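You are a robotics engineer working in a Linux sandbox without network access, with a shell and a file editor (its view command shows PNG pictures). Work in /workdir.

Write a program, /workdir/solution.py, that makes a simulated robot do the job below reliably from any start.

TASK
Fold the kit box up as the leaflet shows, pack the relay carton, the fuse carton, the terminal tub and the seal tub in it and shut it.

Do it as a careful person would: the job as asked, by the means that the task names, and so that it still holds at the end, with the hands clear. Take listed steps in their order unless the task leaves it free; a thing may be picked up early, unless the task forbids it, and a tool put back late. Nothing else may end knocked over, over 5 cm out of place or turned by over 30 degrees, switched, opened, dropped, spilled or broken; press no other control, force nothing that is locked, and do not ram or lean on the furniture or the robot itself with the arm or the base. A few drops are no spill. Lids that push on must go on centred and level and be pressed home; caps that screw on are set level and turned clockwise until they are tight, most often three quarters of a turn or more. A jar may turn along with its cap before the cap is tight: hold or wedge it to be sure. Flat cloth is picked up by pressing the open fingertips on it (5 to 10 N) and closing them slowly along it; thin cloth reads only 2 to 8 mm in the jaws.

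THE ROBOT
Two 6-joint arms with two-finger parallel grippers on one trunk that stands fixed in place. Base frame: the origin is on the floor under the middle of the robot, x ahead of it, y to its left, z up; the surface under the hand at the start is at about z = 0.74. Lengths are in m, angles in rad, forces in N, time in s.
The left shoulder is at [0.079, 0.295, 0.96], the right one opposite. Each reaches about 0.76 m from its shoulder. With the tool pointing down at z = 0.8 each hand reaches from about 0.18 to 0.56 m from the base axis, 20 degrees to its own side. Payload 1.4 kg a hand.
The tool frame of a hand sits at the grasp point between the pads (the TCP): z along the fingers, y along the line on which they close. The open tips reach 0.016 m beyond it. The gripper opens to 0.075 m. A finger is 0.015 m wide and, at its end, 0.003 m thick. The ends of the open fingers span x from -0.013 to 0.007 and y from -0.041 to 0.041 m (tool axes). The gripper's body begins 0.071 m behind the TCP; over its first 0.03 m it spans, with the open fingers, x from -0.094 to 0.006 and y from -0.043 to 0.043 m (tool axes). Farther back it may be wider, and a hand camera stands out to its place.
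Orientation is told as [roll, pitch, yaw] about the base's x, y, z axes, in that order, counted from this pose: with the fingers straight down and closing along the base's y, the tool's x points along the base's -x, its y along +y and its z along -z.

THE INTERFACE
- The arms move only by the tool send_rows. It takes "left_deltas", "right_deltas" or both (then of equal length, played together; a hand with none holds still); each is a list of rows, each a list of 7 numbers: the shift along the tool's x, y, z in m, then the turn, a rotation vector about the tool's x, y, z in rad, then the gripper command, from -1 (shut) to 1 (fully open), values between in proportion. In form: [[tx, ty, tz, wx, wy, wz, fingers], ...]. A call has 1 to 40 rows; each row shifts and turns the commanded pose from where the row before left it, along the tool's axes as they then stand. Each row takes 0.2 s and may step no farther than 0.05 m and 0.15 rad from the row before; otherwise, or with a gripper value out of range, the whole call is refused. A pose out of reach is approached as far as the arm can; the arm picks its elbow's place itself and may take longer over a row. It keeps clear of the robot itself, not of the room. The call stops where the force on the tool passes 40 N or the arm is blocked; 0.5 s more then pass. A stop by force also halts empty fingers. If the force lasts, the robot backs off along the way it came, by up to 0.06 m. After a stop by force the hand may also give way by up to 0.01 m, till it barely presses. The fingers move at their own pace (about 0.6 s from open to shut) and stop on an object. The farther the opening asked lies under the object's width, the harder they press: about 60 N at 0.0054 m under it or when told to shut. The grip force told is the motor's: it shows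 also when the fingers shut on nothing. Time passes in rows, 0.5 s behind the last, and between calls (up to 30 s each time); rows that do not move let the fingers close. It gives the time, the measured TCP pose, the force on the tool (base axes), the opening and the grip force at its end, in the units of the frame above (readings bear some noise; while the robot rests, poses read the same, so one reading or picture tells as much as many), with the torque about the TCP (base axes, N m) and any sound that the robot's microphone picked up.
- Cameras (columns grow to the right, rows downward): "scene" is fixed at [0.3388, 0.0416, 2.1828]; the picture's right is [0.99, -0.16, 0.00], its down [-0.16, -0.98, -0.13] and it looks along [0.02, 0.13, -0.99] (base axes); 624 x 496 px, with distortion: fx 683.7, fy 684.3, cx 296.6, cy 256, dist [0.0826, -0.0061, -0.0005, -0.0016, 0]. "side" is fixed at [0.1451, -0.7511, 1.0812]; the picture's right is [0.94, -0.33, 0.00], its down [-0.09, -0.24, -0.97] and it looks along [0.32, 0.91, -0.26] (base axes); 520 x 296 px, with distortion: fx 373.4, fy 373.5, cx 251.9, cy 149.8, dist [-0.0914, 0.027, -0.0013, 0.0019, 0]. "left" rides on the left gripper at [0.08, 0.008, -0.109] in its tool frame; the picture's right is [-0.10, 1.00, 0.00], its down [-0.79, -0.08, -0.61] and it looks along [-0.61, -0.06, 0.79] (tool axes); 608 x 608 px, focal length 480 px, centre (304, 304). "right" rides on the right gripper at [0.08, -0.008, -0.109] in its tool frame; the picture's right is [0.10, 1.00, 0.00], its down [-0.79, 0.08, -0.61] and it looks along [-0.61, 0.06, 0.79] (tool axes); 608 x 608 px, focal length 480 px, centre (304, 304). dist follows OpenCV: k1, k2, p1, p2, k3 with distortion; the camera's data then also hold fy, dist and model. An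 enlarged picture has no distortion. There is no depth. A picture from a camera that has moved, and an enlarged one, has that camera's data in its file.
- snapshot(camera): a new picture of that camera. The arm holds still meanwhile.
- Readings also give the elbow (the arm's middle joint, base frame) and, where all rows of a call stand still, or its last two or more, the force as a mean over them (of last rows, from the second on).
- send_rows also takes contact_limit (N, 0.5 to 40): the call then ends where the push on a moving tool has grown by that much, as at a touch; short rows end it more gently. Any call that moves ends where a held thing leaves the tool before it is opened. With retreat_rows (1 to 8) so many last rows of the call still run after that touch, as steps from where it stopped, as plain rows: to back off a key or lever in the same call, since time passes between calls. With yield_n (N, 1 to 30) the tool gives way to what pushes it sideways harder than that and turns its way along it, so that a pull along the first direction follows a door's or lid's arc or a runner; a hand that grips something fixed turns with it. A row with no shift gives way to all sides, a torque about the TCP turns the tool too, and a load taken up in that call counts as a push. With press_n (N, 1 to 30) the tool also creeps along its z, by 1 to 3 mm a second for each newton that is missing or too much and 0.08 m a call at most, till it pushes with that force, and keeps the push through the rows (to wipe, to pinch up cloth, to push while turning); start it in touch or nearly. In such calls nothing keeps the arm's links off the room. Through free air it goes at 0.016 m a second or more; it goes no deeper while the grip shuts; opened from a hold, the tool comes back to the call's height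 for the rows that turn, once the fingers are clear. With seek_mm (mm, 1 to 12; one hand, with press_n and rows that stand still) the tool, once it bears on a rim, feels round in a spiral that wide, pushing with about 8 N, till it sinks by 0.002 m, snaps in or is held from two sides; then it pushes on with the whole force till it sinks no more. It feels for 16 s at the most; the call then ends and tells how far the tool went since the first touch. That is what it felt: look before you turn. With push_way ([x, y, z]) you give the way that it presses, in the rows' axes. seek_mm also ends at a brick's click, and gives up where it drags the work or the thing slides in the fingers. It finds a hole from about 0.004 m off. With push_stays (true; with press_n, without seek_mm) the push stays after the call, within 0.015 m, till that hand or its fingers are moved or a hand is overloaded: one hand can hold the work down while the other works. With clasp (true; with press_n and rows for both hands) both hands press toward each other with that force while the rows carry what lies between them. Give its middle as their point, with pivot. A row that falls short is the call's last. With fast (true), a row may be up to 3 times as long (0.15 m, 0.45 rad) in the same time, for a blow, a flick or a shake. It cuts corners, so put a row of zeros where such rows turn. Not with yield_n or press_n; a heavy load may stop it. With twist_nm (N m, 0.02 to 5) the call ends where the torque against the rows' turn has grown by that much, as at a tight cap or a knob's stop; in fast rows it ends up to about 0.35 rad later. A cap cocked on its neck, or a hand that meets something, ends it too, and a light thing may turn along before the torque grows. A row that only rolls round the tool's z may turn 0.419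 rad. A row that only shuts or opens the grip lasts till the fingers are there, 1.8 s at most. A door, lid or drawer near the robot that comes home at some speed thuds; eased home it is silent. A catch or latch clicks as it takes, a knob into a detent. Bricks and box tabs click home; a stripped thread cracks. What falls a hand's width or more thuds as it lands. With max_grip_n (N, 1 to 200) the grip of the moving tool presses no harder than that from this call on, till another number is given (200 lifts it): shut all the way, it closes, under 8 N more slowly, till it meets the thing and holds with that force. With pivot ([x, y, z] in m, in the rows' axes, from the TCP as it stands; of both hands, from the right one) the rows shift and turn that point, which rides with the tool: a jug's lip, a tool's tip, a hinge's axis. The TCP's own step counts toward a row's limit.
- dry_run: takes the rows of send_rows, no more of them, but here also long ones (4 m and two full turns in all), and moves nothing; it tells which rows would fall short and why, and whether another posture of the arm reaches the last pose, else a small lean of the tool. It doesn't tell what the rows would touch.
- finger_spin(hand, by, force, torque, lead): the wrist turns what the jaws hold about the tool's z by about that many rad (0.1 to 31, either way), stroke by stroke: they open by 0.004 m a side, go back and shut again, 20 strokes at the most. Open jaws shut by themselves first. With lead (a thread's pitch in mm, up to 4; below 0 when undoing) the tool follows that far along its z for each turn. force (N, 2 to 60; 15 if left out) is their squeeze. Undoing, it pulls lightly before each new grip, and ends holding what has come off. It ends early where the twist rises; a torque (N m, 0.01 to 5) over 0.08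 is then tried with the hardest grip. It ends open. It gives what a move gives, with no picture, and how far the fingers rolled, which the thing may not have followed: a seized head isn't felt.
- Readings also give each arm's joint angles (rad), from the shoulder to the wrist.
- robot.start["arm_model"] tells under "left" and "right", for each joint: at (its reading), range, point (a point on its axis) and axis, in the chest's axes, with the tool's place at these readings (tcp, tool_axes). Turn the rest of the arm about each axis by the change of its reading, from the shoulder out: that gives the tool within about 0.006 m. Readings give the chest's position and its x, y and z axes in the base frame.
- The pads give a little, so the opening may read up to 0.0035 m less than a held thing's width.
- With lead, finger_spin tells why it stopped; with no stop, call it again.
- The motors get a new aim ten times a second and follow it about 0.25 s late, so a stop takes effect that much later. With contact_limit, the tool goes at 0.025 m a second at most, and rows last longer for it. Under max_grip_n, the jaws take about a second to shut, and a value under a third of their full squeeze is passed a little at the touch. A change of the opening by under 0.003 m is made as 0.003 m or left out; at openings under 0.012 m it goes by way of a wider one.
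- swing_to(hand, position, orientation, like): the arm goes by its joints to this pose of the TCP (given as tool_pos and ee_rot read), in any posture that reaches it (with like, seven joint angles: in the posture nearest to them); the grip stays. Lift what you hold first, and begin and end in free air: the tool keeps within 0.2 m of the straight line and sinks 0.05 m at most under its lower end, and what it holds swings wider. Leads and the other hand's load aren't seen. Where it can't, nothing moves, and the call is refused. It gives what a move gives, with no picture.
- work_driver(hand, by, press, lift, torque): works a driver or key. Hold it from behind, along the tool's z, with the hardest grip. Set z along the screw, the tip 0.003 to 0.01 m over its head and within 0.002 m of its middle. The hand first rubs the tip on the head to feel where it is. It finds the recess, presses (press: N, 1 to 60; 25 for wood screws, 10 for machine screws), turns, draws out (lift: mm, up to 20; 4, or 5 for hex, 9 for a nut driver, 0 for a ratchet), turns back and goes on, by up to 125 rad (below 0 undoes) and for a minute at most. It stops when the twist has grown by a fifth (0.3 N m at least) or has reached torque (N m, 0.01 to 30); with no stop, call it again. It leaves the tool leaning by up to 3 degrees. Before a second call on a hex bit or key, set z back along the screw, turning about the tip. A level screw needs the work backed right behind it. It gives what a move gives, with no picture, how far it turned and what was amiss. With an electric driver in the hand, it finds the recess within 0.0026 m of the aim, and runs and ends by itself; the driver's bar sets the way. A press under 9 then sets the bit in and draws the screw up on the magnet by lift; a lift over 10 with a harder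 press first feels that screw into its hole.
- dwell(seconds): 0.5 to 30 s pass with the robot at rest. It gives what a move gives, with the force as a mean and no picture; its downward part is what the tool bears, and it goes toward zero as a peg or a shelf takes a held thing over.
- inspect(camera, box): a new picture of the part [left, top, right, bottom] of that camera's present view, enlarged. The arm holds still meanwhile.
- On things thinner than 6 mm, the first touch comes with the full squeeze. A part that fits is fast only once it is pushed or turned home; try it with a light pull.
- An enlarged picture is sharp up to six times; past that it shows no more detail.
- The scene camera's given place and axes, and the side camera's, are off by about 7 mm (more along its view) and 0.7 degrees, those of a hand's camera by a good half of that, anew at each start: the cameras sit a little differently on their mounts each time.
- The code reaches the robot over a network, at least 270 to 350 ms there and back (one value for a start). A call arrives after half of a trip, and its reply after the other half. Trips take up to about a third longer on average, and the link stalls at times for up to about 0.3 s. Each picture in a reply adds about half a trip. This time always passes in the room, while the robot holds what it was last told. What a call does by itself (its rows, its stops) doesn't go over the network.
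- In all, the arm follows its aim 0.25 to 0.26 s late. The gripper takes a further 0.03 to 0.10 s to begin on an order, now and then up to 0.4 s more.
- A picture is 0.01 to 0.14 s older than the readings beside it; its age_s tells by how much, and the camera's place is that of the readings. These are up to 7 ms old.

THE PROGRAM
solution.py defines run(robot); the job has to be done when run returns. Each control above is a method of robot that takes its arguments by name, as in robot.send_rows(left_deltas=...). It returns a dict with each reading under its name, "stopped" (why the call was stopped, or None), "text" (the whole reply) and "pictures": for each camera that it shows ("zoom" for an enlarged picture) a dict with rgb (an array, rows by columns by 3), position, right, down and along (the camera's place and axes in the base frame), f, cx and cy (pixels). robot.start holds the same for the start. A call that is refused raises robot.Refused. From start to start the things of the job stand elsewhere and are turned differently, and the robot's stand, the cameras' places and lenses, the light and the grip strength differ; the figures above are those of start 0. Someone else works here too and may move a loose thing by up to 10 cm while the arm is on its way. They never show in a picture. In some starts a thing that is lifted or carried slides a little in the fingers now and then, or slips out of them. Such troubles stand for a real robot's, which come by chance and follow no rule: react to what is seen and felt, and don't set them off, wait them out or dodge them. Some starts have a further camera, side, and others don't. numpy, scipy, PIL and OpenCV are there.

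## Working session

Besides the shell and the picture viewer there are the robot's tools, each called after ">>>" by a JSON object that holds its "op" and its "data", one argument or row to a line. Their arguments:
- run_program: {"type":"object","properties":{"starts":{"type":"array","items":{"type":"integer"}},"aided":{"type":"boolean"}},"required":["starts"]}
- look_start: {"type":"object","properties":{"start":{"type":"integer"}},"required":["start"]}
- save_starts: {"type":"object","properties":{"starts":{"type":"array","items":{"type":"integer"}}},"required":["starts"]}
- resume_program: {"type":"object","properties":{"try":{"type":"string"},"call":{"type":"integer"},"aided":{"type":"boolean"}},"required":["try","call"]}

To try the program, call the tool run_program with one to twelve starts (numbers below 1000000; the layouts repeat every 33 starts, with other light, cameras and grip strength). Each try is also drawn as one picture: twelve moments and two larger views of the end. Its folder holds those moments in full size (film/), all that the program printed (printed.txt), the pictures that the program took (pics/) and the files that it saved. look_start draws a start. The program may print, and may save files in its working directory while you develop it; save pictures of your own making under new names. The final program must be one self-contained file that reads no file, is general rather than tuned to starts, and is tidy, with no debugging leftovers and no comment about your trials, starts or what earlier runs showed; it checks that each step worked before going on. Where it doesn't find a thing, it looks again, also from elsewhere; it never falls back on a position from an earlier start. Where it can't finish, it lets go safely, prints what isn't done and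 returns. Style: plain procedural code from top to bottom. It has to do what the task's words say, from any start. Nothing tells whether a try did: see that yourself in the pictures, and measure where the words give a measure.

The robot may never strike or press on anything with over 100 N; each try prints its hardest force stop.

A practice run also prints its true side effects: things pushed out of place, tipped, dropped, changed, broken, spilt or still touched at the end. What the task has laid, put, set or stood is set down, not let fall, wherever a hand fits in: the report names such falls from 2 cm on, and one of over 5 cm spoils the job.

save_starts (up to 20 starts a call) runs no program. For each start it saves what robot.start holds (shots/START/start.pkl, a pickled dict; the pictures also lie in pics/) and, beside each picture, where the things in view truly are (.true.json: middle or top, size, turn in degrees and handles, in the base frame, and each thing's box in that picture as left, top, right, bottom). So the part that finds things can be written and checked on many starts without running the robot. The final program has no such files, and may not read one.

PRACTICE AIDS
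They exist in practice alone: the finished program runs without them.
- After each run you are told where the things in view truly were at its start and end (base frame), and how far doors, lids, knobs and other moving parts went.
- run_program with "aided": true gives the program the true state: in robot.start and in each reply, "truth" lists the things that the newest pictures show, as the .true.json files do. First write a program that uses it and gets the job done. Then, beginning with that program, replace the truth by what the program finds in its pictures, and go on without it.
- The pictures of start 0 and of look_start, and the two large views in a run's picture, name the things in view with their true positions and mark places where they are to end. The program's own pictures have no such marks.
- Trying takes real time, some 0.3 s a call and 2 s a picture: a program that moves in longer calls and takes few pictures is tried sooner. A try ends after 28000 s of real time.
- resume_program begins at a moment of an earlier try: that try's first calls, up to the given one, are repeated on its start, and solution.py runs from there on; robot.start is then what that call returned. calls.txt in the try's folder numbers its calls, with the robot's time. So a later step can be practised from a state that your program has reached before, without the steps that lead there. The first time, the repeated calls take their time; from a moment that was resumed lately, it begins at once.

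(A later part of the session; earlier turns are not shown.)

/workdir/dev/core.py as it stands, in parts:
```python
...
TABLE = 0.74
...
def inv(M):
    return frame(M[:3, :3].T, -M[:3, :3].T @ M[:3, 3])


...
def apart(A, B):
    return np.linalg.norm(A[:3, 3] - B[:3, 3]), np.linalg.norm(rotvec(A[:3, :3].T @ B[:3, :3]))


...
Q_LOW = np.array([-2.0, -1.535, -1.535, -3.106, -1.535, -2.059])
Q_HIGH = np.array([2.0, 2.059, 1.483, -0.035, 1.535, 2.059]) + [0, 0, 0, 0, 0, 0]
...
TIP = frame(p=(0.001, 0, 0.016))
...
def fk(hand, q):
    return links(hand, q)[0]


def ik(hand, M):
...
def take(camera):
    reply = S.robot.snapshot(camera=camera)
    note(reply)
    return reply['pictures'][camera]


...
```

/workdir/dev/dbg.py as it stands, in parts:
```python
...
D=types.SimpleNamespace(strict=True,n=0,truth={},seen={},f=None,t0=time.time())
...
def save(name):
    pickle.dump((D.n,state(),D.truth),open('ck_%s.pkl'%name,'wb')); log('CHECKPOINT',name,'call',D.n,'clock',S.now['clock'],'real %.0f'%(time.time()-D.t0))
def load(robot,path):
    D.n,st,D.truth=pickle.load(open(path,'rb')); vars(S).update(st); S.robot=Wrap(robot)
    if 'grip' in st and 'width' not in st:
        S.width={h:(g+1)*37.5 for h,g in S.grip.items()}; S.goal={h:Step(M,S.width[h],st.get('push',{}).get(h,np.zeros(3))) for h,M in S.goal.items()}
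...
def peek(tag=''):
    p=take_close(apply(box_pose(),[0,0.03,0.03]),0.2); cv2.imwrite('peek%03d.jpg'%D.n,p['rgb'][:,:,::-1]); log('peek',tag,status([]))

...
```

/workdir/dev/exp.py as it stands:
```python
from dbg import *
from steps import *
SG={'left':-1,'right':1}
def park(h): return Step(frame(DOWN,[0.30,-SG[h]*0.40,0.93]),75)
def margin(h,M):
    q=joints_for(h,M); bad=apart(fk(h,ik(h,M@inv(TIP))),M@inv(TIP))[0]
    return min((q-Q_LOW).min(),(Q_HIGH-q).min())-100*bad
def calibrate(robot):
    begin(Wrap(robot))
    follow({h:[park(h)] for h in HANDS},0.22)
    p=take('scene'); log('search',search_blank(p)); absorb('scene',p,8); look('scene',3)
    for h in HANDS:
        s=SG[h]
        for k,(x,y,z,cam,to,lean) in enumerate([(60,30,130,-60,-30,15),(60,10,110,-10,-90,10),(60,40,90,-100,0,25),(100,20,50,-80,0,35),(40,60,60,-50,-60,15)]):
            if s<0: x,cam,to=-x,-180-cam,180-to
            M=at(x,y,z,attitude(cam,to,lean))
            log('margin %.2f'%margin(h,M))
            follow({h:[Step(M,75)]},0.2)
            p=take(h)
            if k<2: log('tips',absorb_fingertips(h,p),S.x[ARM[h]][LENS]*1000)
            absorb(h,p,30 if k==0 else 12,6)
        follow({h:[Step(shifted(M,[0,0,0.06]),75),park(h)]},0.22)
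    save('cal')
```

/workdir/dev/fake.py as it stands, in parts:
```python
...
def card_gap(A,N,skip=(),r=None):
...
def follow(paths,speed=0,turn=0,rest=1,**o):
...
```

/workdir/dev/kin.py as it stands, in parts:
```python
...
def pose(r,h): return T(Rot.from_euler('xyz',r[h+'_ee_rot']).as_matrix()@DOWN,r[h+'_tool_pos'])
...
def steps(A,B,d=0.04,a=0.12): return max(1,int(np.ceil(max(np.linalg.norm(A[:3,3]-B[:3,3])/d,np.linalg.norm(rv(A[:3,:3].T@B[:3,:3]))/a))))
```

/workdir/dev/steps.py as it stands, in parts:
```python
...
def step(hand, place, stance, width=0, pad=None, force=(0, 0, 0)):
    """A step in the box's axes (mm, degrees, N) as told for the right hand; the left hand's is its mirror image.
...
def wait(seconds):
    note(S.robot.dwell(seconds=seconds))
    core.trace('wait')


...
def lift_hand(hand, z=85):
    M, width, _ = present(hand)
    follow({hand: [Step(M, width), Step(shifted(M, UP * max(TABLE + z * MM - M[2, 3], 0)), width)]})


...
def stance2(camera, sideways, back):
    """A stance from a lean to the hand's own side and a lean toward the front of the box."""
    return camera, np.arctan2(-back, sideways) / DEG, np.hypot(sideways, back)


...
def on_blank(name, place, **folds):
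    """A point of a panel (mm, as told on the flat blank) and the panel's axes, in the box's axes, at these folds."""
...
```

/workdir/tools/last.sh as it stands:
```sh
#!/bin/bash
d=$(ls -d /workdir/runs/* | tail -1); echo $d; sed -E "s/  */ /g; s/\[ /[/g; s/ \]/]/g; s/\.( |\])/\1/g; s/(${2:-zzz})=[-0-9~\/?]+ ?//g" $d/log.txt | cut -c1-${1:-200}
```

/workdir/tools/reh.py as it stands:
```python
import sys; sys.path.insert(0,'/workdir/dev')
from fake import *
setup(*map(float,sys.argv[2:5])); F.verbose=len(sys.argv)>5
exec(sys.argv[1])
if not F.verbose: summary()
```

```bash
cd /workdir
python3 - <<'E'
import json
T=json.load(open('shots/24/pics/000_scene.true.json'))['things']
for t in T:
    if 'lid' in t['name'] or t['name'] in('kit box','kit box inner wall'): print(t)
E
grep -h "side=" runs/039_start24/log.txt | tail -3 | cut -c1-220;  grep -h "side=" runs/041_start24/log.txt | head -12 | cut -c1-220
cat >> dev/steps.py <<'E'


def hold_corner(hand, press=14):
    def P(z, force=0):
        return step(hand, (76, -63, z), stance2(-80, 35, 10), force=(0, 0, -force))
    follow({hand: [P(85), P(60)]})
    follow({hand: [P(46), P(46, press)]}, 0.04)


def on_lid(hand, back, lid, push=0, x=60, along=75, clear=0):
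    slope = back + lid
    point, axes = on_blank('lid', (x, 109.8 + along, -1.5 - clear - np.interp(slope, (100, 180), (7, 2))), back=back, lid=lid)
    return step(hand, point, stance2(-90, np.interp(slope, (100, 180), (52, 35)), 12), force=push * axes[:, 2])
E
python3 tools/reh.py "tray(); folds(back=41,lid=20,flap=79,rwing=64,lwing=64); stand_by('left'); stand_by('right'); hold_corner('left'); F.ignore={'lid','flap','rwing','lwing'}; follow({'right':[on_lid('right',41,20,0,135,clear=22),on_lid('right',41,20,clear=22)]}); follow({'right':[on_lid('right',*a) for a in ((55,22,1),(70,25,2),(85,30,2.5),(88,50,3))]}); follow({'right':[on_lid('right',*a) for a in ((75,80,3),(72,92,3),(75,98,3),(90,90,8))]})" 0.396 0.005 -89 v
```

```text
{'name': 'kit box', 'centre': [0.393, 0.037, 0.741], 'size': [0.173, 0.133, 0.003], 'yaw': -81.0, 'tilt': 0, 'foot_top_z': [0.74, 0.743], 'box': [275, 263, 371, 338]}
{'name': 'kit box inner wall', 'centre': [0.257, 0.015, 0.741], 'handles': [[0.244, 0.013, 0.741]], 'moves': 'turns', 'axis': [-0.16, 0.99, 0.0], 'pivot': [0.278, 0.019, 0.741], 'now': -0.0, 'shut_open': [90.0, 0.0], 'box': [287, 353, 374, 385]}
{'name': 'kit box right lid wing', 'centre': [0.581, -0.031, 0.741], 'handles': [[0.592, -0.04, 0.741]], 'moves': 'turns', 'axis': [-0.99, -0.16, 0.0], 'pivot': [0.575, -0.016, 0.741], 'now': 0.0, 'shut_open': [90.0, 0.0], 'box': [348, 191, 369, 240]}
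[146] stand_by L[-169.6   -0.1   82.2] e[ 0.4 -0.1 -2.8] F[ 2  4 -2] w0 | rside=89 lside=89 rfe=90 rbe=89 lbe=87 front=89 top=83 inner=96 (432 -3 742 y-91 t0)
[147] wait  | rside=89 lside=89 rfe=90 rbe=89 lbe=87 front=89 top=83 inner=96 (432 -3 742 y-91 t0) t414 real 88
[148] peek   | rside=89 lside=89 rfe=90 lfe=90 rbe=89 lbe=87 front=89 top=83 inner=96 (432 -3 742 y-91 t0)
[149] look scene True fit 0.91 n 536 0.1s jump box [425.3  -5.3] -91.1 (432 -3 742 y-91 t0) rside=89~1/89 lside=88~0/89 rfe=90~2/90 lfe=90~2/90 rbe=89~2/89 lbe=87~2/87 front=90~2/89 top=83~2/83 inner=96~2/96
[150] raise_lid L[-86.4  19.3  55. ] e[ 0.6 -0.7  0. ] F[-3 -4  1] w30 | rside=89 lside=89 rfe=90 lfe=90 rbe=89 lbe=87 front=89 top=83 inner=96 (432 -3 742 y-91 t0)
[151] look left True fit 0.90 n 259 0.1s jump [ 0.  -0.7 -0.7] box [425.9  -4.7] -91.1 (432 -3 742 y-91 t0) rside=89~1/89 lside=88~0/89 rfe=90~2/90 lfe=90~2/? rbe=89~2/89 lbe=87~2/87 front=90~2/89 top=83~2/83 inner=96~2/
[152] raise_lid L[-86.8  18.2  23.4] e[ 0.2 -1.8  1.4] F[-1  1  1] w30 | rside=89 lside=89 rfe=90 rbe=89 lbe=87 front=89 top=83 inner=96 (432 -3 742 y-91 t0)
[154] raise_lid L[-87.1  17.   51.3] e[-0.1 -3.  -5.7] F[ 1 -1 -2] w2 | rside=89 lside=90 rfe=90 rbe=88 lbe=87 front=89 top=83 inner=96 (430 -3 770 y-91 t1)
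[155] shift_box L[-89.4  17.3  52.5] e[-2.4 -2.7 -4.5] F[ 2  5 -2] w2 | rside=89 lside=90 rfe=90 rbe=88 lbe=87 front=89 top=83 inner=96 (395 4 770 y-90 t1)
[156] raise_lid R[ 98.8 169.3   4.3] e[2.8 1.3 2.3] F[2 3 0] w0 | lside=90 rbe=88 lbe=87 front=89 top=83 inner=96 (394 4 770 y-90 t1)
[157] raise_lid L[-89.   17.8  25.5] e[-2.  -2.2 -0.5] F[0 2 1] w2 | lside=92 rbe=88 lbe=87 front=89 top=83 inner=96 back=7 lid=3 rwing=3 (395 4 746 y-90 t1)
[159] raise_lid L[-88.1  18.6  66.5] e[-1.1 -1.4 -3.5] F[ 0  1 -2] w30 | lside=92 rbe=88 lbe=87 front=89 top=83 inner=96 lid=1 rwing=2 (394 5 749 y-90 t5)
[160] hold_floor L[-34.5 -13.7  16.3] e[-2.5 -1.7 -1.7] F[1 0 2] w0 | lside=92 rfe=90 rbe=88 lbe=87 front=89 top=83 inner=96 lid=1 rwing=2 (394 6 749 y-90 t5)
[161] hold_floor L[-39.2 -18.4   0.8] e[-7.2 -6.4 -2.2] F[-2 -2 26] w0 | lside=92 rfe=90 rbe=88 lbe=87 front=89 top=83 inner=96 back=8 lid=4 rwing=3 (395 6 741 y-89 t0)
[162] raise_lid R[101.5  57.2 118.5] e[  5.5  -5.8 -12. ] F[0 2 0] w0 | lside=92 rfe=90 rbe=90 lbe=90 front=89 top=83 inner=96 back=91 lid=10 rwing=4 (395 6 741 y-89 t0)
lift_hand l    j 0.47 l4@0 gap 545 fore/fore@0 x 80 fore z 244 body 
stand_by l     j 0.54 l4@0 gap 489 body/finger@0 x 325 finger z 155 body 
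lift_hand r    j 0.47 r4@0 gap 489 body/finger@0 x 80 fore z 244 body 
stand_by r     j 0.54 r4@0 gap 300 body/body@0 x 327 finger z 155 body 
hold_corner l  j 0.75 l3@1 gap 231 body/body@1 x 209 cam z 103 body card 11 finger/top@1
hold_corner l  j 0.69 l3@1 gap 231 body/body@0 x 206 cam z 89 body card -1 finger/front@0
<module> r     j 0.57 r3@0 gap 214 finger/finger@1 x 436 cam z 96 body 
<module> r     j 0.70 r5@0 gap 149 body/finger@2 x 393 body z 105 body 
<module> r     j 0.97 r3@3 gap 138 finger/finger@3 x 262 cam z 90 body card 17 finger/rside@3
```

```bash
cd /workdir; cat > solution.py <<'E'
import sys; sys.path.insert(0,'/workdir/dev')
from exp import *
def run(robot):
    load(robot,'/workdir/runs/041_start24/ck_wings.pkl')
    S.x[0],S.x[1]=0.391,0.004
    hold_corner('left')
    follow({'right':[on_lid('right',41,20,0,135,clear=22),on_lid('right',41,20,clear=22)]})
    for a in ((55,22,1),(70,25,2),(85,30,2.5),(88,45,3),(86,56,3),(80,68,3),(75,80,3),(72,92,4),(75,98,5),(90,90,8),(90,90,15)):
        follow({'right':[on_lid('right',*a)]},0.04,rest=3)
        if a[1] in (56,80,90):
            cv2.imwrite('side%03d.jpg'%D.n,take('left')['rgb'][:,:,::-1]); peek()
    wait(5)
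    follow({'right':[on_lid('right',90,90,0),on_lid('right',90,90,0,clear=10)]},0.02); wait(1); peek()
    follow({'right':[on_lid('right',90,90,0,clear=40)]},0.02); wait(1); peek()
E
```

```text
(no output)
```

>>> {"op": "resume_program", "data": {
  "try": "041_start24",
  "call": 199,
  "aided": true
}}

```text
start 24: the program ran to its end; ended at 623 s after 29 calls; force stops 0; side effects: kit box lid is still touched; picture: runs/047_start24/film.png
truly, at the start (base frame, m): kit box middle [0.393, 0.037, 0.741], turned -81.0 degrees; relay carton middle [0.569, 0.239, 0.755], turned -139.0 degrees; kit box inside top [0.395, 0.038, 0.743], turned -81.0 degrees; fuse carton middle [0.562, 0.323, 0.75], turned -135.0 degrees; terminal tub middle [0.363, -0.221, 0.753], turned -41.0 degrees; seal tub middle [0.435, -0.215, 0.751], turned 36.0 degrees; kit box right front ear middle [0.321, -0.084, 0.741], turned to -0.0 degrees (shut 90.0, open 0.0); kit box right side middle [0.411, -0.069, 0.741], turned to 0.0 degrees (shut 90.0, open 0.0); kit box front wall middle [0.306, 0.023, 0.741], turned to -0.0 degrees (shut 90.0, open 0.0); kit box wall top middle [0.281, 0.019, 0.741], turned to -0.0 degrees (shut 90.0, open 0.0); kit box inner wall middle [0.257, 0.015, 0.741], turned to -0.0 degrees (shut 90.0, open 0.0); kit box right back ear middle [0.497, -0.055, 0.741], turned to 0.0 degrees (shut 90.0, open 0.0); kit box back wall middle [0.48, 0.052, 0.741], turned to -0.0 degrees (shut 90.0, open 0.0); kit box left front ear middle [0.286, 0.129, 0.741], turned to -0.0 degrees (shut 90.0, open 0.0); kit box left side middle [0.375, 0.144, 0.741], turned to 0.0 degrees (shut 90.0, open 0.0); kit box right lid wing middle [0.581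, -0.031, 0.741], turned to 0.0 degrees (shut 90.0, open 0.0)
truly, at the end (base frame, m): kit box middle [0.311, 0.039, 0.742], turned -135.0 degrees; relay carton middle [0.569, 0.239, 0.755], turned -139.0 degrees; kit box inside top [0.312, 0.037, 0.743], turned -135.0 degrees; fuse carton middle [0.562, 0.323, 0.75], turned -135.0 degrees; terminal tub middle [0.363, -0.221, 0.753], turned -41.0 degrees; seal tub middle [0.435, -0.215, 0.751], turned 36.0 degrees; kit box lid middle [0.384, -0.036, 0.837], turned to 22.2 degrees (shut 90.0, open 0.0); kit box left side middle [0.372, 0.099, 0.763], turned to 91.7 degrees (shut 90.0, open 0.0); kit box wall top middle [0.266, 0.084, 0.785], turned to 83.3 degrees (shut 90.0, open 0.0); kit box right lid wing middle [0.311, -0.089, 0.843], turned to 64.1 degrees (shut 90.0, open 0.0); kit box inner wall middle [0.269, 0.081, 0.764], turned to 95.7 degrees (shut 90.0, open 0.0); kit box lid flap middle [0.382, -0.034, 0.904], turned to 78.9 degrees (shut 90.0, open 0.0); kit box front wall middle [0.264, 0.086, 0.763], turned to 89.4 degrees (shut 90.0, open 0.0); kit box back wall middle [0.366, -0.017, 0.76], turned to 55.0 degrees (shut 90.0, open 0.0); kit box left back ear middle [0.399, 0.037, 0.762], turned to 88.3 degrees (shut 90.0, open 0.0); kit box right back ear middle [0.311, -0.051, 0.764], turned to 88.6 degrees (shut 90.0, open 0.0)
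truly, parts that move: kit box right front ear turns from 90 (shut) to 0 (open) degrees: -0 at the start, -0 to 89.6 on the way, 89.6 at the end; kit box right side turns from 90 (shut) to 0 (open) degrees: 0 at the start, 0 to 88.7 on the way, 88.7 at the end; kit box front wall turns from 90 (shut) to 0 (open) degrees: -0 at the start, -0 to 89.4 on the way, 89.4 at the end; kit box wall top turns from 90 (shut) to 0 (open) degrees: -0 at the start, -0 to 83.3 on the way, 83.3 at the end; kit box inner wall turns from 90 (shut) to 0 (open) degrees: -0 at the start, -0 to 95.7 on the way, 95.7 at the end; kit box right back ear turns from 90 (shut) to 0 (open) degrees: 0 at the start, 0 to 89.5 on the way, 88.6 at the end; kit box back wall turns from 90 (shut) to 0 (open) degrees: -0 at the start, -0 to 89.8 on the way, 55 at the end; kit box left front ear turns from 90 (shut) to 0 (open) degrees: -0 at the start, -0 to 89.6 on the way, 89.6 at the end
```

```bash
cd /workdir; tools/last.sh 200 'rfe|lfe|front|top|inner|rbe|lbe'; cat tools/mont.py; d=$(ls -d runs/* | tail -1); python3 tools/mont.py view/a.jpg 3 520 $(ls $d/side*.jpg | head -3) $(ls $d/peek*.jpg | sed -n '1p;4p;6p')
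```

```text
/workdir/runs/047_start24
[200] hold_corner L[-75.5 -63.8 58.6] e[0.5 -0.8 -1.4] F[-1 1 2] w0 | rside=89 lside=92 rwing=64 (396 5 741 y-89 t0)
[201] hold_corner L[-77.7 -66 47.3] e[-1.7 -3 1.3] F[-4 0 23] w0 | rside=89 lside=92 rwing=64 (396 5 742 y-89 t0)
[202] run R[59.2 162.1 82.3] e[-0.8 -0.1 1.6] F[1 -4 1] w0 | lside=92 back=40 lid=20 rwing=64 flap=79 (396 5 742 y-89 t0)
[203] run R[63.2 111.9 100.9] e[3.2 -4.6 -7.2] F[0 5 -1] w0 | lside=92 back=59 lid=23 rwing=64 flap=79 (396 5 742 y-89 t0)
[204] run R[62 72.4 108.2] e[2 -10.9 -9.5] F[0 4 -2] w0 | rside=89 lside=92 lid=26 rwing=64 flap=79 (396 5 742 y-89 t0)
[205] run R[66.6 47.9 109.9] e[6.6 2.5 -5.9] F[1 6 0] w0 | lside=92 lid=27 rwing=64 lwing=57 flap=79 (392 1 742 y-92 t0)
[206] run R[64.6 22.8 100.8] e[4.6 1.3 -3.2] F[1 6 1] w0 | lside=92 lid=36 rwing=64 lwing=54 flap=79 (389 -1 741 y-94 t0)
[207] run R[64.1 21.1 97.1] e[4.1 7.1 1.6] F[1 6 2] w0 | lside=92 lid=36 rwing=64 lwing=54 flap=79 (389 -1 741 y-94 t0)
[209] peek | rside=89 lside=92 lid=36 rwing=64 lwing=54 flap=79 (389 -1 741 y-94 t0)
[210] run R[63.4 24 92.5] e[3.4 10.6 4] F[1 4 5] w0 | rside=89 lside=92 lid=37 rwing=64 lwing=54 flap=79 (389 -1 741 y-94 t0)
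[211] run R[63.7 28.6 85.5] e[3.7 16.7 5.9] F[1 3 5] w0 | rside=89 lside=92 lid=37 rwing=64 lwing=54 flap=79 (389 -1 741 y-94 t0)
[213] peek | rside=89 lside=92 lid=37 rwing=64 lwing=54 flap=79 (389 -1 741 y-94 t0)
[214] run R[64.7 35.2 74.8] e[4.7 26.2 7.1] F[1 4 6] w0 | rside=89 lside=92 back=90 lid=37 rwing=64 lwing=54 (389 -1 741 y-94 t0)
[215] run R[65 40.9 65] e[5 37.2 8.6] F[2 5 7] w0 | rside=89 lside=92 back=90 lid=37 rwing=64 lwing=54 (389 -2 741 y-94 t0)
[216] run R[65.6 41.2 62.3] e[5.6 49.7 14] F[1 7 7] w0 | rside=89 lside=92 back=90 lid=36 rwing=64 lwing=54 (389 -2 741 y-95 t0)
[218] peek | rside=89 lside=92 back=90 lid=36 rwing=64 lwing=54 (389 -2 741 y-95 t0)
[219] STOPPED stopped in row 5 (right hand): the arm was blocked (hand on something outside); the commanded pose is now the measured one
[219] TEXT ['stops so far: 1', 'stopped in row 5 (right hand): the arm was blocked (hand on something outside); the commanded pose is now the measured one']
[219] run R[74 55 58.9] e F[0 2 1] w0 | lside=92 back=55 lid=22 rwing=64 flap=79 (336 30 742 y-120 t0)
[221] peek | lside=92 back=55 lid=22 rwing=64 flap=79 (335 30 741 y-121 t0)
[222] TEXT ['stops so far: 1']
[222] wait | lside=92 back=55 lid=22 rwing=64 flap=79 (335 30 741 y-121 t0) t610 real 65
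[223] TEXT ['stops so far: 1']
[223] run R[64.3 -19.1 51.9] e[4.3 -10.6 -6.4] F[1 0 -2] w0 | lside=92 back=57 lid=22 rwing=64 flap=79 (314 38 742 y-133 t0)
[224] TEXT ['stops so far: 1']
[224] wait | lside=92 back=57 lid=22 rwing=64 flap=79 (314 38 742 y-133 t0) t617 real 74
[225] peek | lside=92 back=57 lid=22 rwing=64 flap=79 (314 38 742 y-133 t0)
[226] TEXT ['stops so far: 1']
[226] run R[63.1 -17.9 81.9] e[3.1 -9.4 -6.4] F[0 0 -2] w0 | lside=92 back=55 lid=22 rwing=64 flap=79 (311 39 742 y-135 t0)
[227] TEXT ['stops so far: 1']
[227] wait | lside=92 back=55 lid=22 rwing=64 flap=79 (311 39 742 y-135 t0) t622 real 82
[228] peek | lside=92 back=55 lid=22 rwing=64 flap=79 (311 39 742 y-135 t0)
import sys,cv2,glob,numpy as np
# mont.py out cols size files...
out,cols,sz=sys.argv[1],int(sys.argv[2]),int(sys.argv[3]); fs=sys.argv[4:]
ims=[]
for f in fs:
    im=cv2.imread(f); k=sz/max(im.shape[:2]); im=cv2.resize(im,None,fx=k,fy=k,interpolation=cv2.INTER_AREA if k<1 else cv2.INTER_CUBIC)
    cv2.putText(im,f.split('/')[-1][:-4],(4,14),0,0.5,(255,255,255),1); ims.append(im)
H=max(i.shape[0] for i in ims);W=max(i.shape[1] for i in ims)
ims=[cv2.copyMakeBorder(i,0,H-i.shape[0],0,W-i.shape[1],0) for i in ims]
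while len(ims)%cols: ims.append(ims[0]*0)
cv2.imwrite(out,np.vstack([np.hstack(ims[k:k+cols]) for k in range(0,len(ims),cols)]))
```

View /workdir/view/a.jpg

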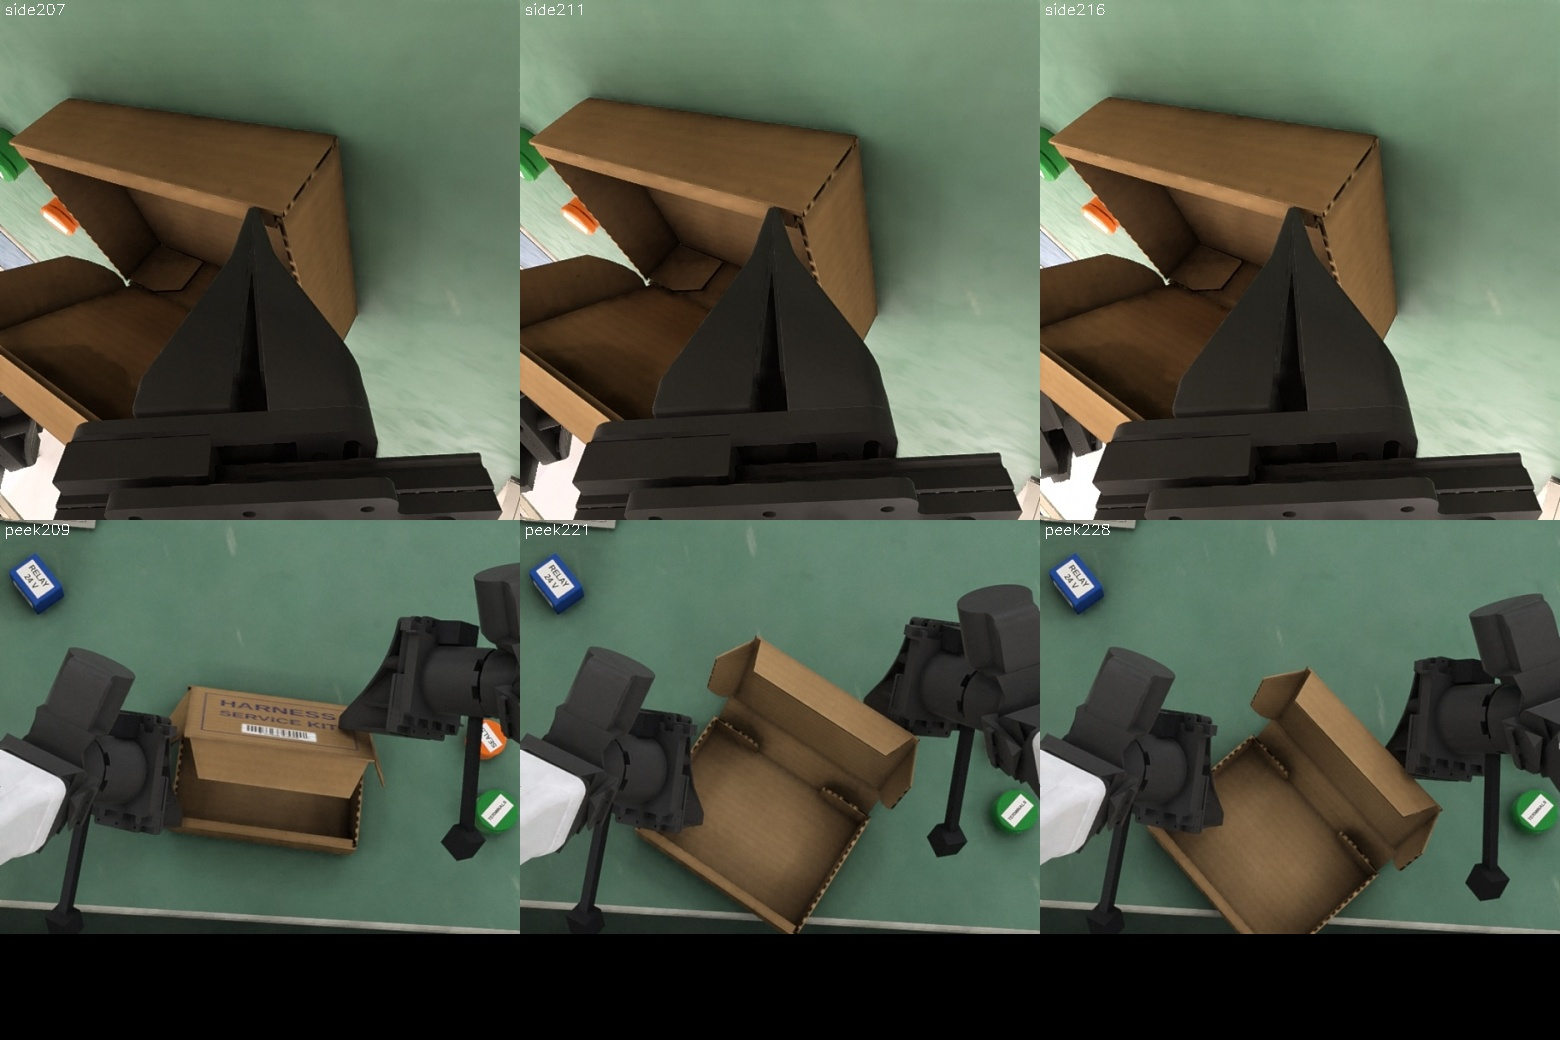

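```bash
cd /workdir; cat >> dev/fake.py <<'E'
def clear(h,st,skip=()):
    q=ik(h,st.pose@inv(TIP)); A,N,r=clash.arm(h,q,st.width); return card_gap(A,N,skip)
def jm(h,st):
    M=st.pose@inv(TIP); q=ik(h,M); m=np.minimum(q-Q_LOW,Q_HIGH-q); m[2]=min(m[2],q[2]+1.33-0.25); return m.min()-10*apart(fk(h,q),M)[0],m.argmin()+1
def low(h,st):
    q=ik(h,st.pose@inv(TIP)); A,N,r=clash.arm(h,q,st.width); return (A[:,2]+9*(N=='finger')).min()-TABLE,(A[:,0]-r+9*(A[:,2]-r>0.885)).min()
E
python3 tools/reh.py "
tray(); folds(flap=79,rwing=64,lwing=64)
TR=('front','top','inner','lside','rside','lfe','rfe')
for st in ((0,40,25),(0,45,15),(-30,50,20),(-80,60,15),(20,40,25),(-45,45,30),(0,30,30)):
    s=step('left',(76,-63,46),stance2(*st)); r=[]
    for b,l in ((85,30),(88,45),(86,56),(80,68),(75,80),(72,92),(90,90)):
        folds(back=b,lid=l); r.append('%.0f%s'%(clear('left',s,TR)[0]*1000,clear('left',s,TR)[2][:2]))
    print(st,'j %.2f@%d'%jm('left',s),np.array(low('left',s))*1000,*r)
" 0.396 0.005 -89 v
```

```text
(0, 40, 25) j 0.34@3 [ 57. 241.] 54fl 30fl 19fl 16fl 12fl 9fl 3li
(0, 45, 15) j 0.44@3 [ 52. 259.] 41fl 22fl 14fl 13fl 11fl 9fl 3li
(-30, 50, 20) j 0.39@3 [ 33. 232.] 34fl 25lw 18fl 15fl 12fl 8fl 3fl
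(-80, 60, 15) j 0.51@3 [ 49. 197.] 26lw 14lw 8lw 10lw 12lw 9fl 0li
(20, 40, 25) j 0.29@3 [ 71. 210.] 75fl 43fl 30fl 24fl 17fl 10fl 1li
(-45, 45, 30) j 0.31@3 [ 33. 198.] 41lw 27lw 19fl 16fl 12fl 9fl 3li
(0, 30, 30) j 0.39@3 [ 77. 232.] 69lw 33fl 22fl 18fl 12fl 9fl 2li
```

```bash
cd /workdir; python3 - <<'E'
s=open('dev/steps.py').read()
s=s.replace("""def hold_corner(hand, press=14):
    def P(z, force=0):
        return step(hand, (76, -63, z), stance2(-80, 35, 10), force=(0, 0, -force))""","""def hold_corner(hand, x=76, press=14):
    def P(z, force=0):
        return step(hand, (x, -62, z), stance2(0, 36, 26), force=(0, 0, -force))""")
open('dev/steps.py','w').write(s)
E
cat > solution.py <<'E'
import sys; sys.path.insert(0,'/workdir/dev')
from exp import *
def run(robot):
    load(robot,'/workdir/runs/041_start24/ck_flap.pkl')
    lift_hand('left')
    hold_corner('left',0)
    follow({'right':[on_lid('right',48,20,0,160,clear=22),on_lid('right',48,20,clear=22)]})
    for a in ((55,22,1),(70,25,2),(85,30,2.5),(88,45,3),(86,56,3),(80,68,3),(75,80,3),(72,92,4),(75,98,5),(90,90,5),(90,90,12)):
        follow({'right':[on_lid('right',*a)]},0.04,rest=3)
        if a[1]==56:
            lift_hand('left',60); follow({'left':[step('left',(100,-100,60),stance2(0,36,26))]})
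        if a[1] in (56,80,98,90):
            cv2.imwrite('side%03d.jpg'%D.n,take('left')['rgb'][:,:,::-1]); peek()
    wait(5)
    follow({'right':[on_lid('right',90,90,0),on_lid('right',90,90,0,clear=10)]},0.02); wait(1); peek()
    follow({'right':[on_lid('right',90,90,0,clear=40)]},0.02); wait(1); peek()
E
tail -3 runs/041_start24/log.txt | cut -c1-200; grep -n "179\]" runs/041_start24/log.txt | cut -c1-250
```

```text
[198] stand_by R[171.4  -0.1  82.5] e[ 1.4 -0.1 -2.5] F[ 1 -4  0] w0 | rside=89 lside=92 rbe=89 lbe=88 front=89 top=83 inner=96 back=41 rwing=64 lwing=63 (396 5 741 y-89 t0)
[199] peek   | rside=89 lside=92 rbe=89 lbe=88 front=89 top=83 inner=96 back=41 rwing=64 lwing=63 (396 5 741 y-89 t0)
[199] CHECKPOINT wings call 199 clock 569.2 real 292
28:[179] peek   | rside=89 lside=92 rbe=89 lbe=88 front=89 top=83 inner=96 back=40 rwing=2 flap=79 (395 5 741 y-90 t0)
29:[179] CHECKPOINT flap call 179 clock 500.0 real 150
```

>>> {"op": "resume_program", "data": {
  "try": "041_start24",
  "call": 179,
  "aided": true
}}

```text
start 24: the program ran to its end; ended at 562 s after 34 calls; force stops 0; side effects: kit box lid is still touched; picture: runs/048_start24/film.png
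truly, at the start (base frame, m): kit box middle [0.393, 0.037, 0.741], turned -81.0 degrees; relay carton middle [0.569, 0.239, 0.755], turned -139.0 degrees; kit box inside top [0.395, 0.038, 0.743], turned -81.0 degrees; fuse carton middle [0.562, 0.323, 0.75], turned -135.0 degrees; terminal tub middle [0.363, -0.221, 0.753], turned -41.0 degrees; seal tub middle [0.435, -0.215, 0.751], turned 36.0 degrees; kit box right front ear middle [0.321, -0.084, 0.741], turned to -0.0 degrees (shut 90.0, open 0.0); kit box right side middle [0.411, -0.069, 0.741], turned to 0.0 degrees (shut 90.0, open 0.0); kit box front wall middle [0.306, 0.023, 0.741], turned to -0.0 degrees (shut 90.0, open 0.0); kit box wall top middle [0.281, 0.019, 0.741], turned to -0.0 degrees (shut 90.0, open 0.0); kit box inner wall middle [0.257, 0.015, 0.741], turned to -0.0 degrees (shut 90.0, open 0.0); kit box right back ear middle [0.497, -0.055, 0.741], turned to 0.0 degrees (shut 90.0, open 0.0); kit box back wall middle [0.48, 0.052, 0.741], turned to -0.0 degrees (shut 90.0, open 0.0); kit box left front ear middle [0.286, 0.129, 0.741], turned to -0.0 degrees (shut 90.0, open 0.0); kit box left side middle [0.375, 0.144, 0.741], turned to 0.0 degrees (shut 90.0, open 0.0); kit box right lid wing middle [0.581, -0.031, 0.741], turned to 0.0 degrees (shut 90.0, open 0.0)
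truly, at the end (base frame, m): kit box middle [0.396, 0.006, 0.741], turned -89.0 degrees; relay carton middle [0.569, 0.239, 0.755], turned -139.0 degrees; fuse carton middle [0.562, 0.323, 0.75], turned -135.0 degrees; terminal tub middle [0.363, -0.221, 0.753], turned -41.0 degrees; seal tub middle [0.435, -0.215, 0.751], turned 36.0 degrees; kit box right lid wing middle [0.415, -0.092, 0.812], turned to -1.4 degrees (shut 90.0, open 0.0); kit box right side middle [0.397, -0.081, 0.763], turned to 89.1 degrees (shut 90.0, open 0.0); kit box left front ear middle [0.331, 0.064, 0.763], turned to 89.5 degrees (shut 90.0, open 0.0); kit box lid middle [0.416, 0.006, 0.81], turned to 76.5 degrees (shut 90.0, open 0.0); kit box lid flap middle [0.345, 0.005, 0.829], turned to 54.1 degrees (shut 90.0, open 0.0); kit box right front ear middle [0.333, -0.055, 0.763], turned to 89.5 degrees (shut 90.0, open 0.0); kit box wall top middle [0.332, 0.005, 0.785], turned to 90.5 degrees (shut 90.0, open 0.0); kit box right back ear middle [0.46, -0.056, 0.763], turned to 88.7 degrees (shut 90.0, open 0.0); kit box inner wall middle [0.336, 0.005, 0.763], turned to 88.5 degrees (shut 90.0, open 0.0); kit box left side middle [0.394, 0.092, 0.763], turned to 89.1 degrees (shut 90.0, open 0.0); kit box front wall middle [0.329, 0.005, 0.763], turned to 89.3 degrees (shut 90.0, open 0.0)
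truly, parts that move: kit box right front ear turns from 90 (shut) to 0 (open) degrees: -0 at the start, -0 to 89.5 on the way, 89.5 at the end; kit box right side turns from 90 (shut) to 0 (open) degrees: 0 at the start, 0 to 89.3 on the way, 89.1 at the end; kit box front wall turns from 90 (shut) to 0 (open) degrees: -0 at the start, -0 to 90.7 on the way, 89.3 at the end; kit box wall top turns from 90 (shut) to 0 (open) degrees: -0 at the start, -0 to 90.6 on the way, 90.5 at the end; kit box inner wall turns from 90 (shut) to 0 (open) degrees: -0 at the start, -0 to 95.7 on the way, 88.5 at the end; kit box right back ear turns from 90 (shut) to 0 (open) degrees: 0 at the start, 0 to 90.1 on the way, 88.7 at the end; kit box back wall turns from 90 (shut) to 0 (open) degrees: -0 at the start, -0 to 90.6 on the way, 77.9 at the end; kit box left front ear turns from 90 (shut) to 0 (open) degrees: -0 at the start, -0 to 89.6 on the way, 89.5 at the end
```

```bash
cd /workdir; tools/last.sh 200 'rside|lside|rfe|lfe|front|top|inner|rbe|lbe'; d=$(ls -d runs/* | tail -1); python3 tools/mont.py view/a.jpg 3 420 $(ls $d/side*.jpg | sed -n '2p;3p;5p') $(ls $d/peek*.jpg | sed -n '2p;5p;7p')
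```

```text
/workdir/runs/048_start24
[180] lift_hand L[-30.2 -11 84] e[-1.7 0.4 -1] F[-1 -1 -2] w0 | back=40 lid=20 rwing=2 flap=79 (395 5 741 y-90 t0)
[181] hold_corner L[-1.4 -63.5 58.3] e[-1.4 -1.5 -1.7] F[0 1 2] w0 | lid=20 rwing=2 flap=79 (395 5 741 y-90 t0)
[182] hold_corner L[-6.6 -63.2 45.4] e[-6.6 -1.2 -0.6] F[-5 -3 21] w0 | lid=20 rwing=2 flap=79 (395 5 741 y-90 t0)
[183] run R[60.6 152.2 88.8] e[0.6 0.3 -3] F[1 -3 1] w0 | back=48 lid=22 rwing=2 flap=79 (396 5 741 y-89 t0)
[184] run R[59.7 111.4 102.9] e[-0.3 -5.1 -5.2] F[-1 1 -1] w0 | back=62 lid=25 rwing=2 flap=79 (396 5 741 y-89 t0)
[185] run R[60.9 72.3 108.9] e[0.9 -10.9 -8.7] F[0 4 -1] w0 | back=76 lid=27 rwing=2 flap=79 (396 5 741 y-89 t0)
[186] run R[61.4 34.6 106.5] e[1.4 -10.9 -9.3] F[-1 4 -1] w0 | back=90 lid=32 rwing=2 flap=79 (396 5 741 y-89 t0)
[187] run R[63.4 9.9 94.4] e[3.4 -11.6 -9.6] F[0 3 -1] w0 | lid=52 rwing=2 flap=79 (396 5 741 y-89 t0)
[188] run R[64.2 2.2 85.3] e[4.2 -11.9 -10.2] F[0 4 0] w0 | lid=61 rwing=2 flap=79 (396 5 741 y-89 t0)
[189] lift_hand L[-2.1 -63.2 59.2] e[-2.1 -1.2 -0.8] F[1 2 -3] w0 | lid=60 rwing=2 flap=77 (396 5 741 y-89 t0)
[190] run L[-99 -100.1 61.5] e[1 -0.1 1.5] F[3 1 -2] w0 | back=91 lid=60 rwing=2 flap=77 (396 5 741 y-89 t0)
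[192] peek | back=91 lid=60 rwing=2 flap=77 (396 5 741 y-89 t0)
[193] run R[65.3 -1.6 75.3] e[5.3 -14.9 -13.2] F[1 0 3] w0 | back=91 lid=69 rwing=2 flap=77 (396 5 741 y-89 t0)
[194] run R[65.2 -3.1 66.9] e[5.2 -15 -12.7] F[1 -2 3] w0 | back=90 lid=75 rwing=2 flap=77 (396 5 741 y-89 t0)
[196] peek | back=90 lid=75 rwing=2 flap=77 (396 5 741 y-89 t0)
[197] run R[65.3 -0.2 60.8] e[5.3 -9.2 -6.9] F[2 1 6] w0 | back=85 lid=84 rwing=-1 flap=59 (396 5 741 y-89 t0)
[198] run R[65.6 -1 55.7] e[5.6 -4.8 -0.7] F[3 2 10] w0 | back=85 lid=87 rwing=-5 lwing=-7 flap=48 (396 5 741 y-89 t0)
[200] peek | back=85 lid=88 rwing=-5 lwing=-7 flap=48 (396 5 741 y-89 t0)
[201] run R[65.7 -1.8 54.9] e[5.7 6.7 6.6] F[3 3 8] w0 | back=85 lid=88 rwing=-6 lwing=-8 flap=47 (396 5 741 y-89 t0)
[203] peek | back=85 lid=88 rwing=-6 lwing=-8 flap=46 (396 5 741 y-89 t0)
[204] run R[66.4 -2.9 51] e[6.4 5.6 2.7] F[1 3 12] w0 | back=85 lid=90 rwing=-9 lwing=-12 flap=36 (396 5 741 y-89 t0)
[206] peek | back=85 lid=89 rwing=-9 lwing=-11 flap=35 (396 5 741 y-89 t0)
[207] wait | back=87 lid=89 rwing=-9 lwing=-10 flap=33 (396 5 741 y-89 t0) t552 real 126
[208] run R[63.1 -2.4 59.1] e[3.1 6.1 0.8] F[1 1 0] w0 | back=87 lid=84 rwing=-3 lwing=-3 flap=54 (396 6 741 y-89 t0)
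[209] wait | back=87 lid=84 rwing=-3 lwing=-3 flap=54 (396 6 741 y-89 t0) t556 real 132
[210] peek | back=87 lid=84 rwing=-3 lwing=-3 flap=54 (396 6 741 y-89 t0)
[211] run R[62.3 -6 87.3] e[2.3 2.5 -1] F[0 0 -1] w0 | back=78 lid=77 rwing=-1 lwing=-1 flap=54 (396 6 741 y-89 t0)
[212] wait | back=78 lid=76 rwing=-1 lwing=-1 flap=54 (396 6 741 y-89 t0) t561 real 140
[213] peek | back=78 lid=76 rwing=-1 lwing=-1 flap=54 (396 6 741 y-89 t0)
```

View /workdir/view/a.jpg

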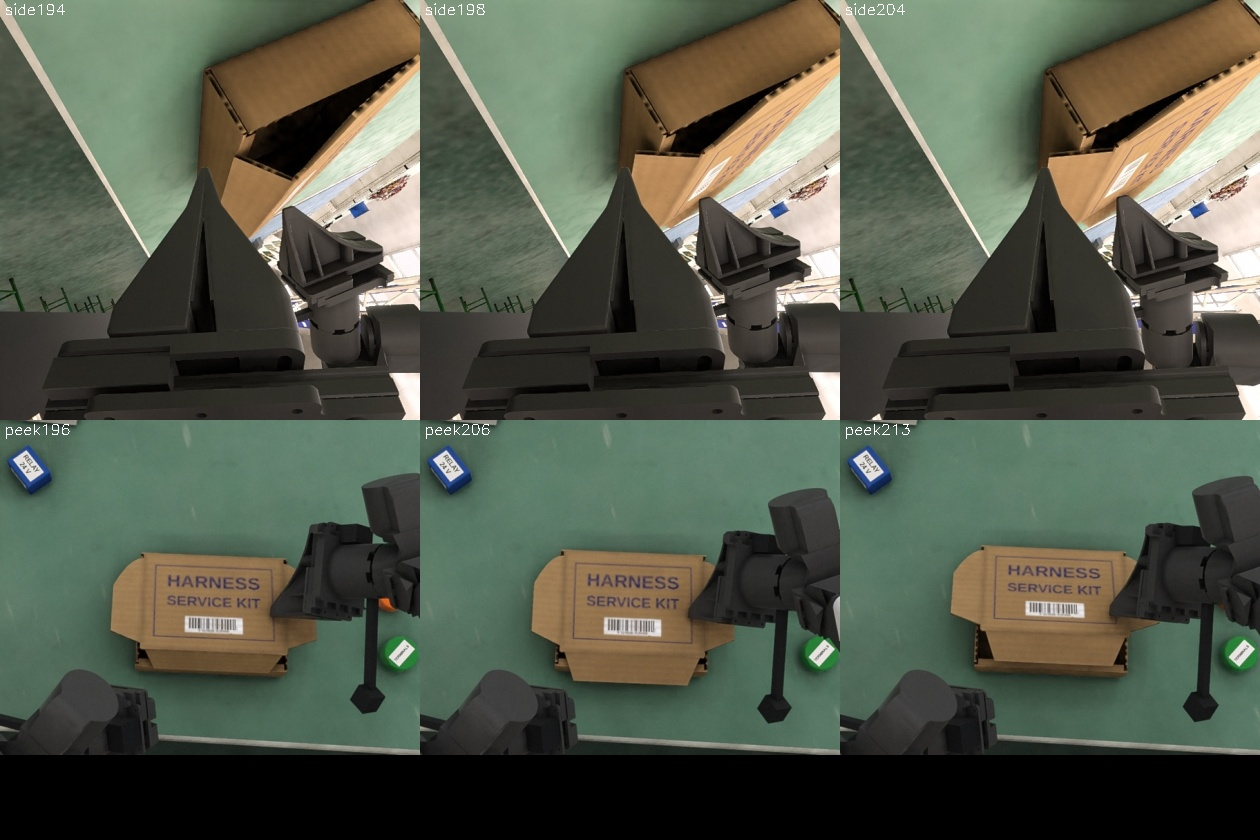

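```bash
cd /workdir; cat > solution.py <<'E'
import sys; sys.path.insert(0,'/workdir/dev')
from exp import *
def run(robot):
    load(robot,'/workdir/runs/041_start24/ck_flap.pkl')
    lift_hand('left')
    hold_corner('left',0)
    follow({'right':[on_lid('right',48,20,0,160,clear=22),on_lid('right',48,20,clear=22)]})
    follow({'right':[on_lid('right',*a) for a in ((55,22,.5),(70,25,1),(88,30,1),(90,50,1))]},0.04)
    def T(y,z,f=0): return step('left',(15,y,z),stance2(0,36,26),force=(0,f,0))
    follow({'left':[T(-62,46),T(-64,58),T(-80,62)]},0.05)
    follow({'right':[on_lid('right',90,70,1)]},0.04,rest=3)
    def pic(): cv2.imwrite('side%03d.jpg'%D.n,take('left')['rgb'][:,:,::-1])
    pic(); save('ajar')
    follow({'left':[T(-68,62),T(-56,61,2)]},0.02,rest=3); pic()
    follow({'left':[T(-57,54,2)],'right':[on_lid('right',90,80,1.5)]},0.02,rest=3); pic()
    follow({'left':[T(-62,54),T(-75,60)]},0.03,rest=3); pic(); save('tucked')
    for f in (3,8,14):
        follow({'right':[on_lid('right',90,90,f,along=80)]},0.02,rest=3)
    pic(); wait(5)
    follow({'right':[on_lid('right',90,90,0),on_lid('right',90,90,0,clear=10)]},0.02); wait(1); pic()
    follow({'right':[on_lid('right',90,90,0,clear=40)]},0.02); wait(1); pic()
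E
```

```text
(no output)
```

>>> {"op": "resume_program", "data": {
  "try": "041_start24",
  "call": 179,
  "aided": true
}}

```text
start 24: the program ran to its end; ended at 556 s after 25 calls; force stops 0; side effects: none; picture: runs/049_start24/film.png
truly, at the start (base frame, m): kit box middle [0.393, 0.037, 0.741], turned -81.0 degrees; relay carton middle [0.569, 0.239, 0.755], turned -139.0 degrees; kit box inside top [0.395, 0.038, 0.743], turned -81.0 degrees; fuse carton middle [0.562, 0.323, 0.75], turned -135.0 degrees; terminal tub middle [0.363, -0.221, 0.753], turned -41.0 degrees; seal tub middle [0.435, -0.215, 0.751], turned 36.0 degrees; kit box right front ear middle [0.321, -0.084, 0.741], turned to -0.0 degrees (shut 90.0, open 0.0); kit box right side middle [0.411, -0.069, 0.741], turned to 0.0 degrees (shut 90.0, open 0.0); kit box front wall middle [0.306, 0.023, 0.741], turned to -0.0 degrees (shut 90.0, open 0.0); kit box wall top middle [0.281, 0.019, 0.741], turned to -0.0 degrees (shut 90.0, open 0.0); kit box inner wall middle [0.257, 0.015, 0.741], turned to -0.0 degrees (shut 90.0, open 0.0); kit box right back ear middle [0.497, -0.055, 0.741], turned to 0.0 degrees (shut 90.0, open 0.0); kit box back wall middle [0.48, 0.052, 0.741], turned to -0.0 degrees (shut 90.0, open 0.0); kit box left front ear middle [0.286, 0.129, 0.741], turned to -0.0 degrees (shut 90.0, open 0.0); kit box left side middle [0.375, 0.144, 0.741], turned to 0.0 degrees (shut 90.0, open 0.0); kit box right lid wing middle [0.581, -0.031, 0.741], turned to 0.0 degrees (shut 90.0, open 0.0)
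truly, at the end (base frame, m): kit box middle [0.293, 0.025, 0.741], turned -102.0 degrees; relay carton middle [0.569, 0.239, 0.755], turned -139.0 degrees; kit box inside top [0.295, 0.025, 0.743], turned -102.0 degrees; fuse carton middle [0.562, 0.323, 0.75], turned -135.0 degrees; terminal tub middle [0.363, -0.221, 0.753], turned -41.0 degrees; seal tub middle [0.435, -0.215, 0.751], turned 36.0 degrees; kit box right lid wing middle [0.369, -0.09, 0.83], turned to 1.4 degrees (shut 90.0, open 0.0); kit box lid middle [0.389, 0.005, 0.827], turned to 59.4 degrees (shut 90.0, open 0.0); kit box left back ear middle [0.369, 0.072, 0.762], turned to 87.4 degrees (shut 90.0, open 0.0); kit box back wall middle [0.376, 0.008, 0.754], turned to 34.3 degrees (shut 90.0, open 0.0); kit box wall top middle [0.231, 0.038, 0.784], turned to 91.2 degrees (shut 90.0, open 0.0); kit box right back ear middle [0.343, -0.049, 0.763], turned to 88.1 degrees (shut 90.0, open 0.0); kit box lid flap middle [0.369, 0.01, 0.891], turned to 78.9 degrees (shut 90.0, open 0.0); kit box inner wall middle [0.235, 0.037, 0.763], turned to 87.8 degrees (shut 90.0, open 0.0); kit box left side middle [0.311, 0.109, 0.763], turned to 91.7 degrees (shut 90.0, open 0.0); kit box front wall middle [0.228, 0.039, 0.763], turned to 89.3 degrees (shut 90.0, open 0.0)
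truly, parts that move: kit box right front ear turns from 90 (shut) to 0 (open) degrees: -0 at the start, -0 to -0 on the way, -0 at the end; kit box right side turns from 90 (shut) to 0 (open) degrees: 0 at the start, 0 to 89.3 on the way, 89.3 at the end; kit box front wall turns from 90 (shut) to 0 (open) degrees: -0 at the start, -0 to 90.7 on the way, 89.3 at the end; kit box wall top turns from 90 (shut) to 0 (open) degrees: -0 at the start, -0 to 91.2 on the way, 91.2 at the end; kit box inner wall turns from 90 (shut) to 0 (open) degrees: -0 at the start, -0 to 95.7 on the way, 87.8 at the end; kit box right back ear turns from 90 (shut) to 0 (open) degrees: 0 at the start, 0 to 88.7 on the way, 88.1 at the end; kit box back wall turns from 90 (shut) to 0 (open) degrees: -0 at the start, -0 to 71 on the way, 34.3 at the end; kit box left front ear turns from 90 (shut) to 0 (open) degrees: -0 at the start, -0 to 89.6 on the way, 89.6 at the end
```

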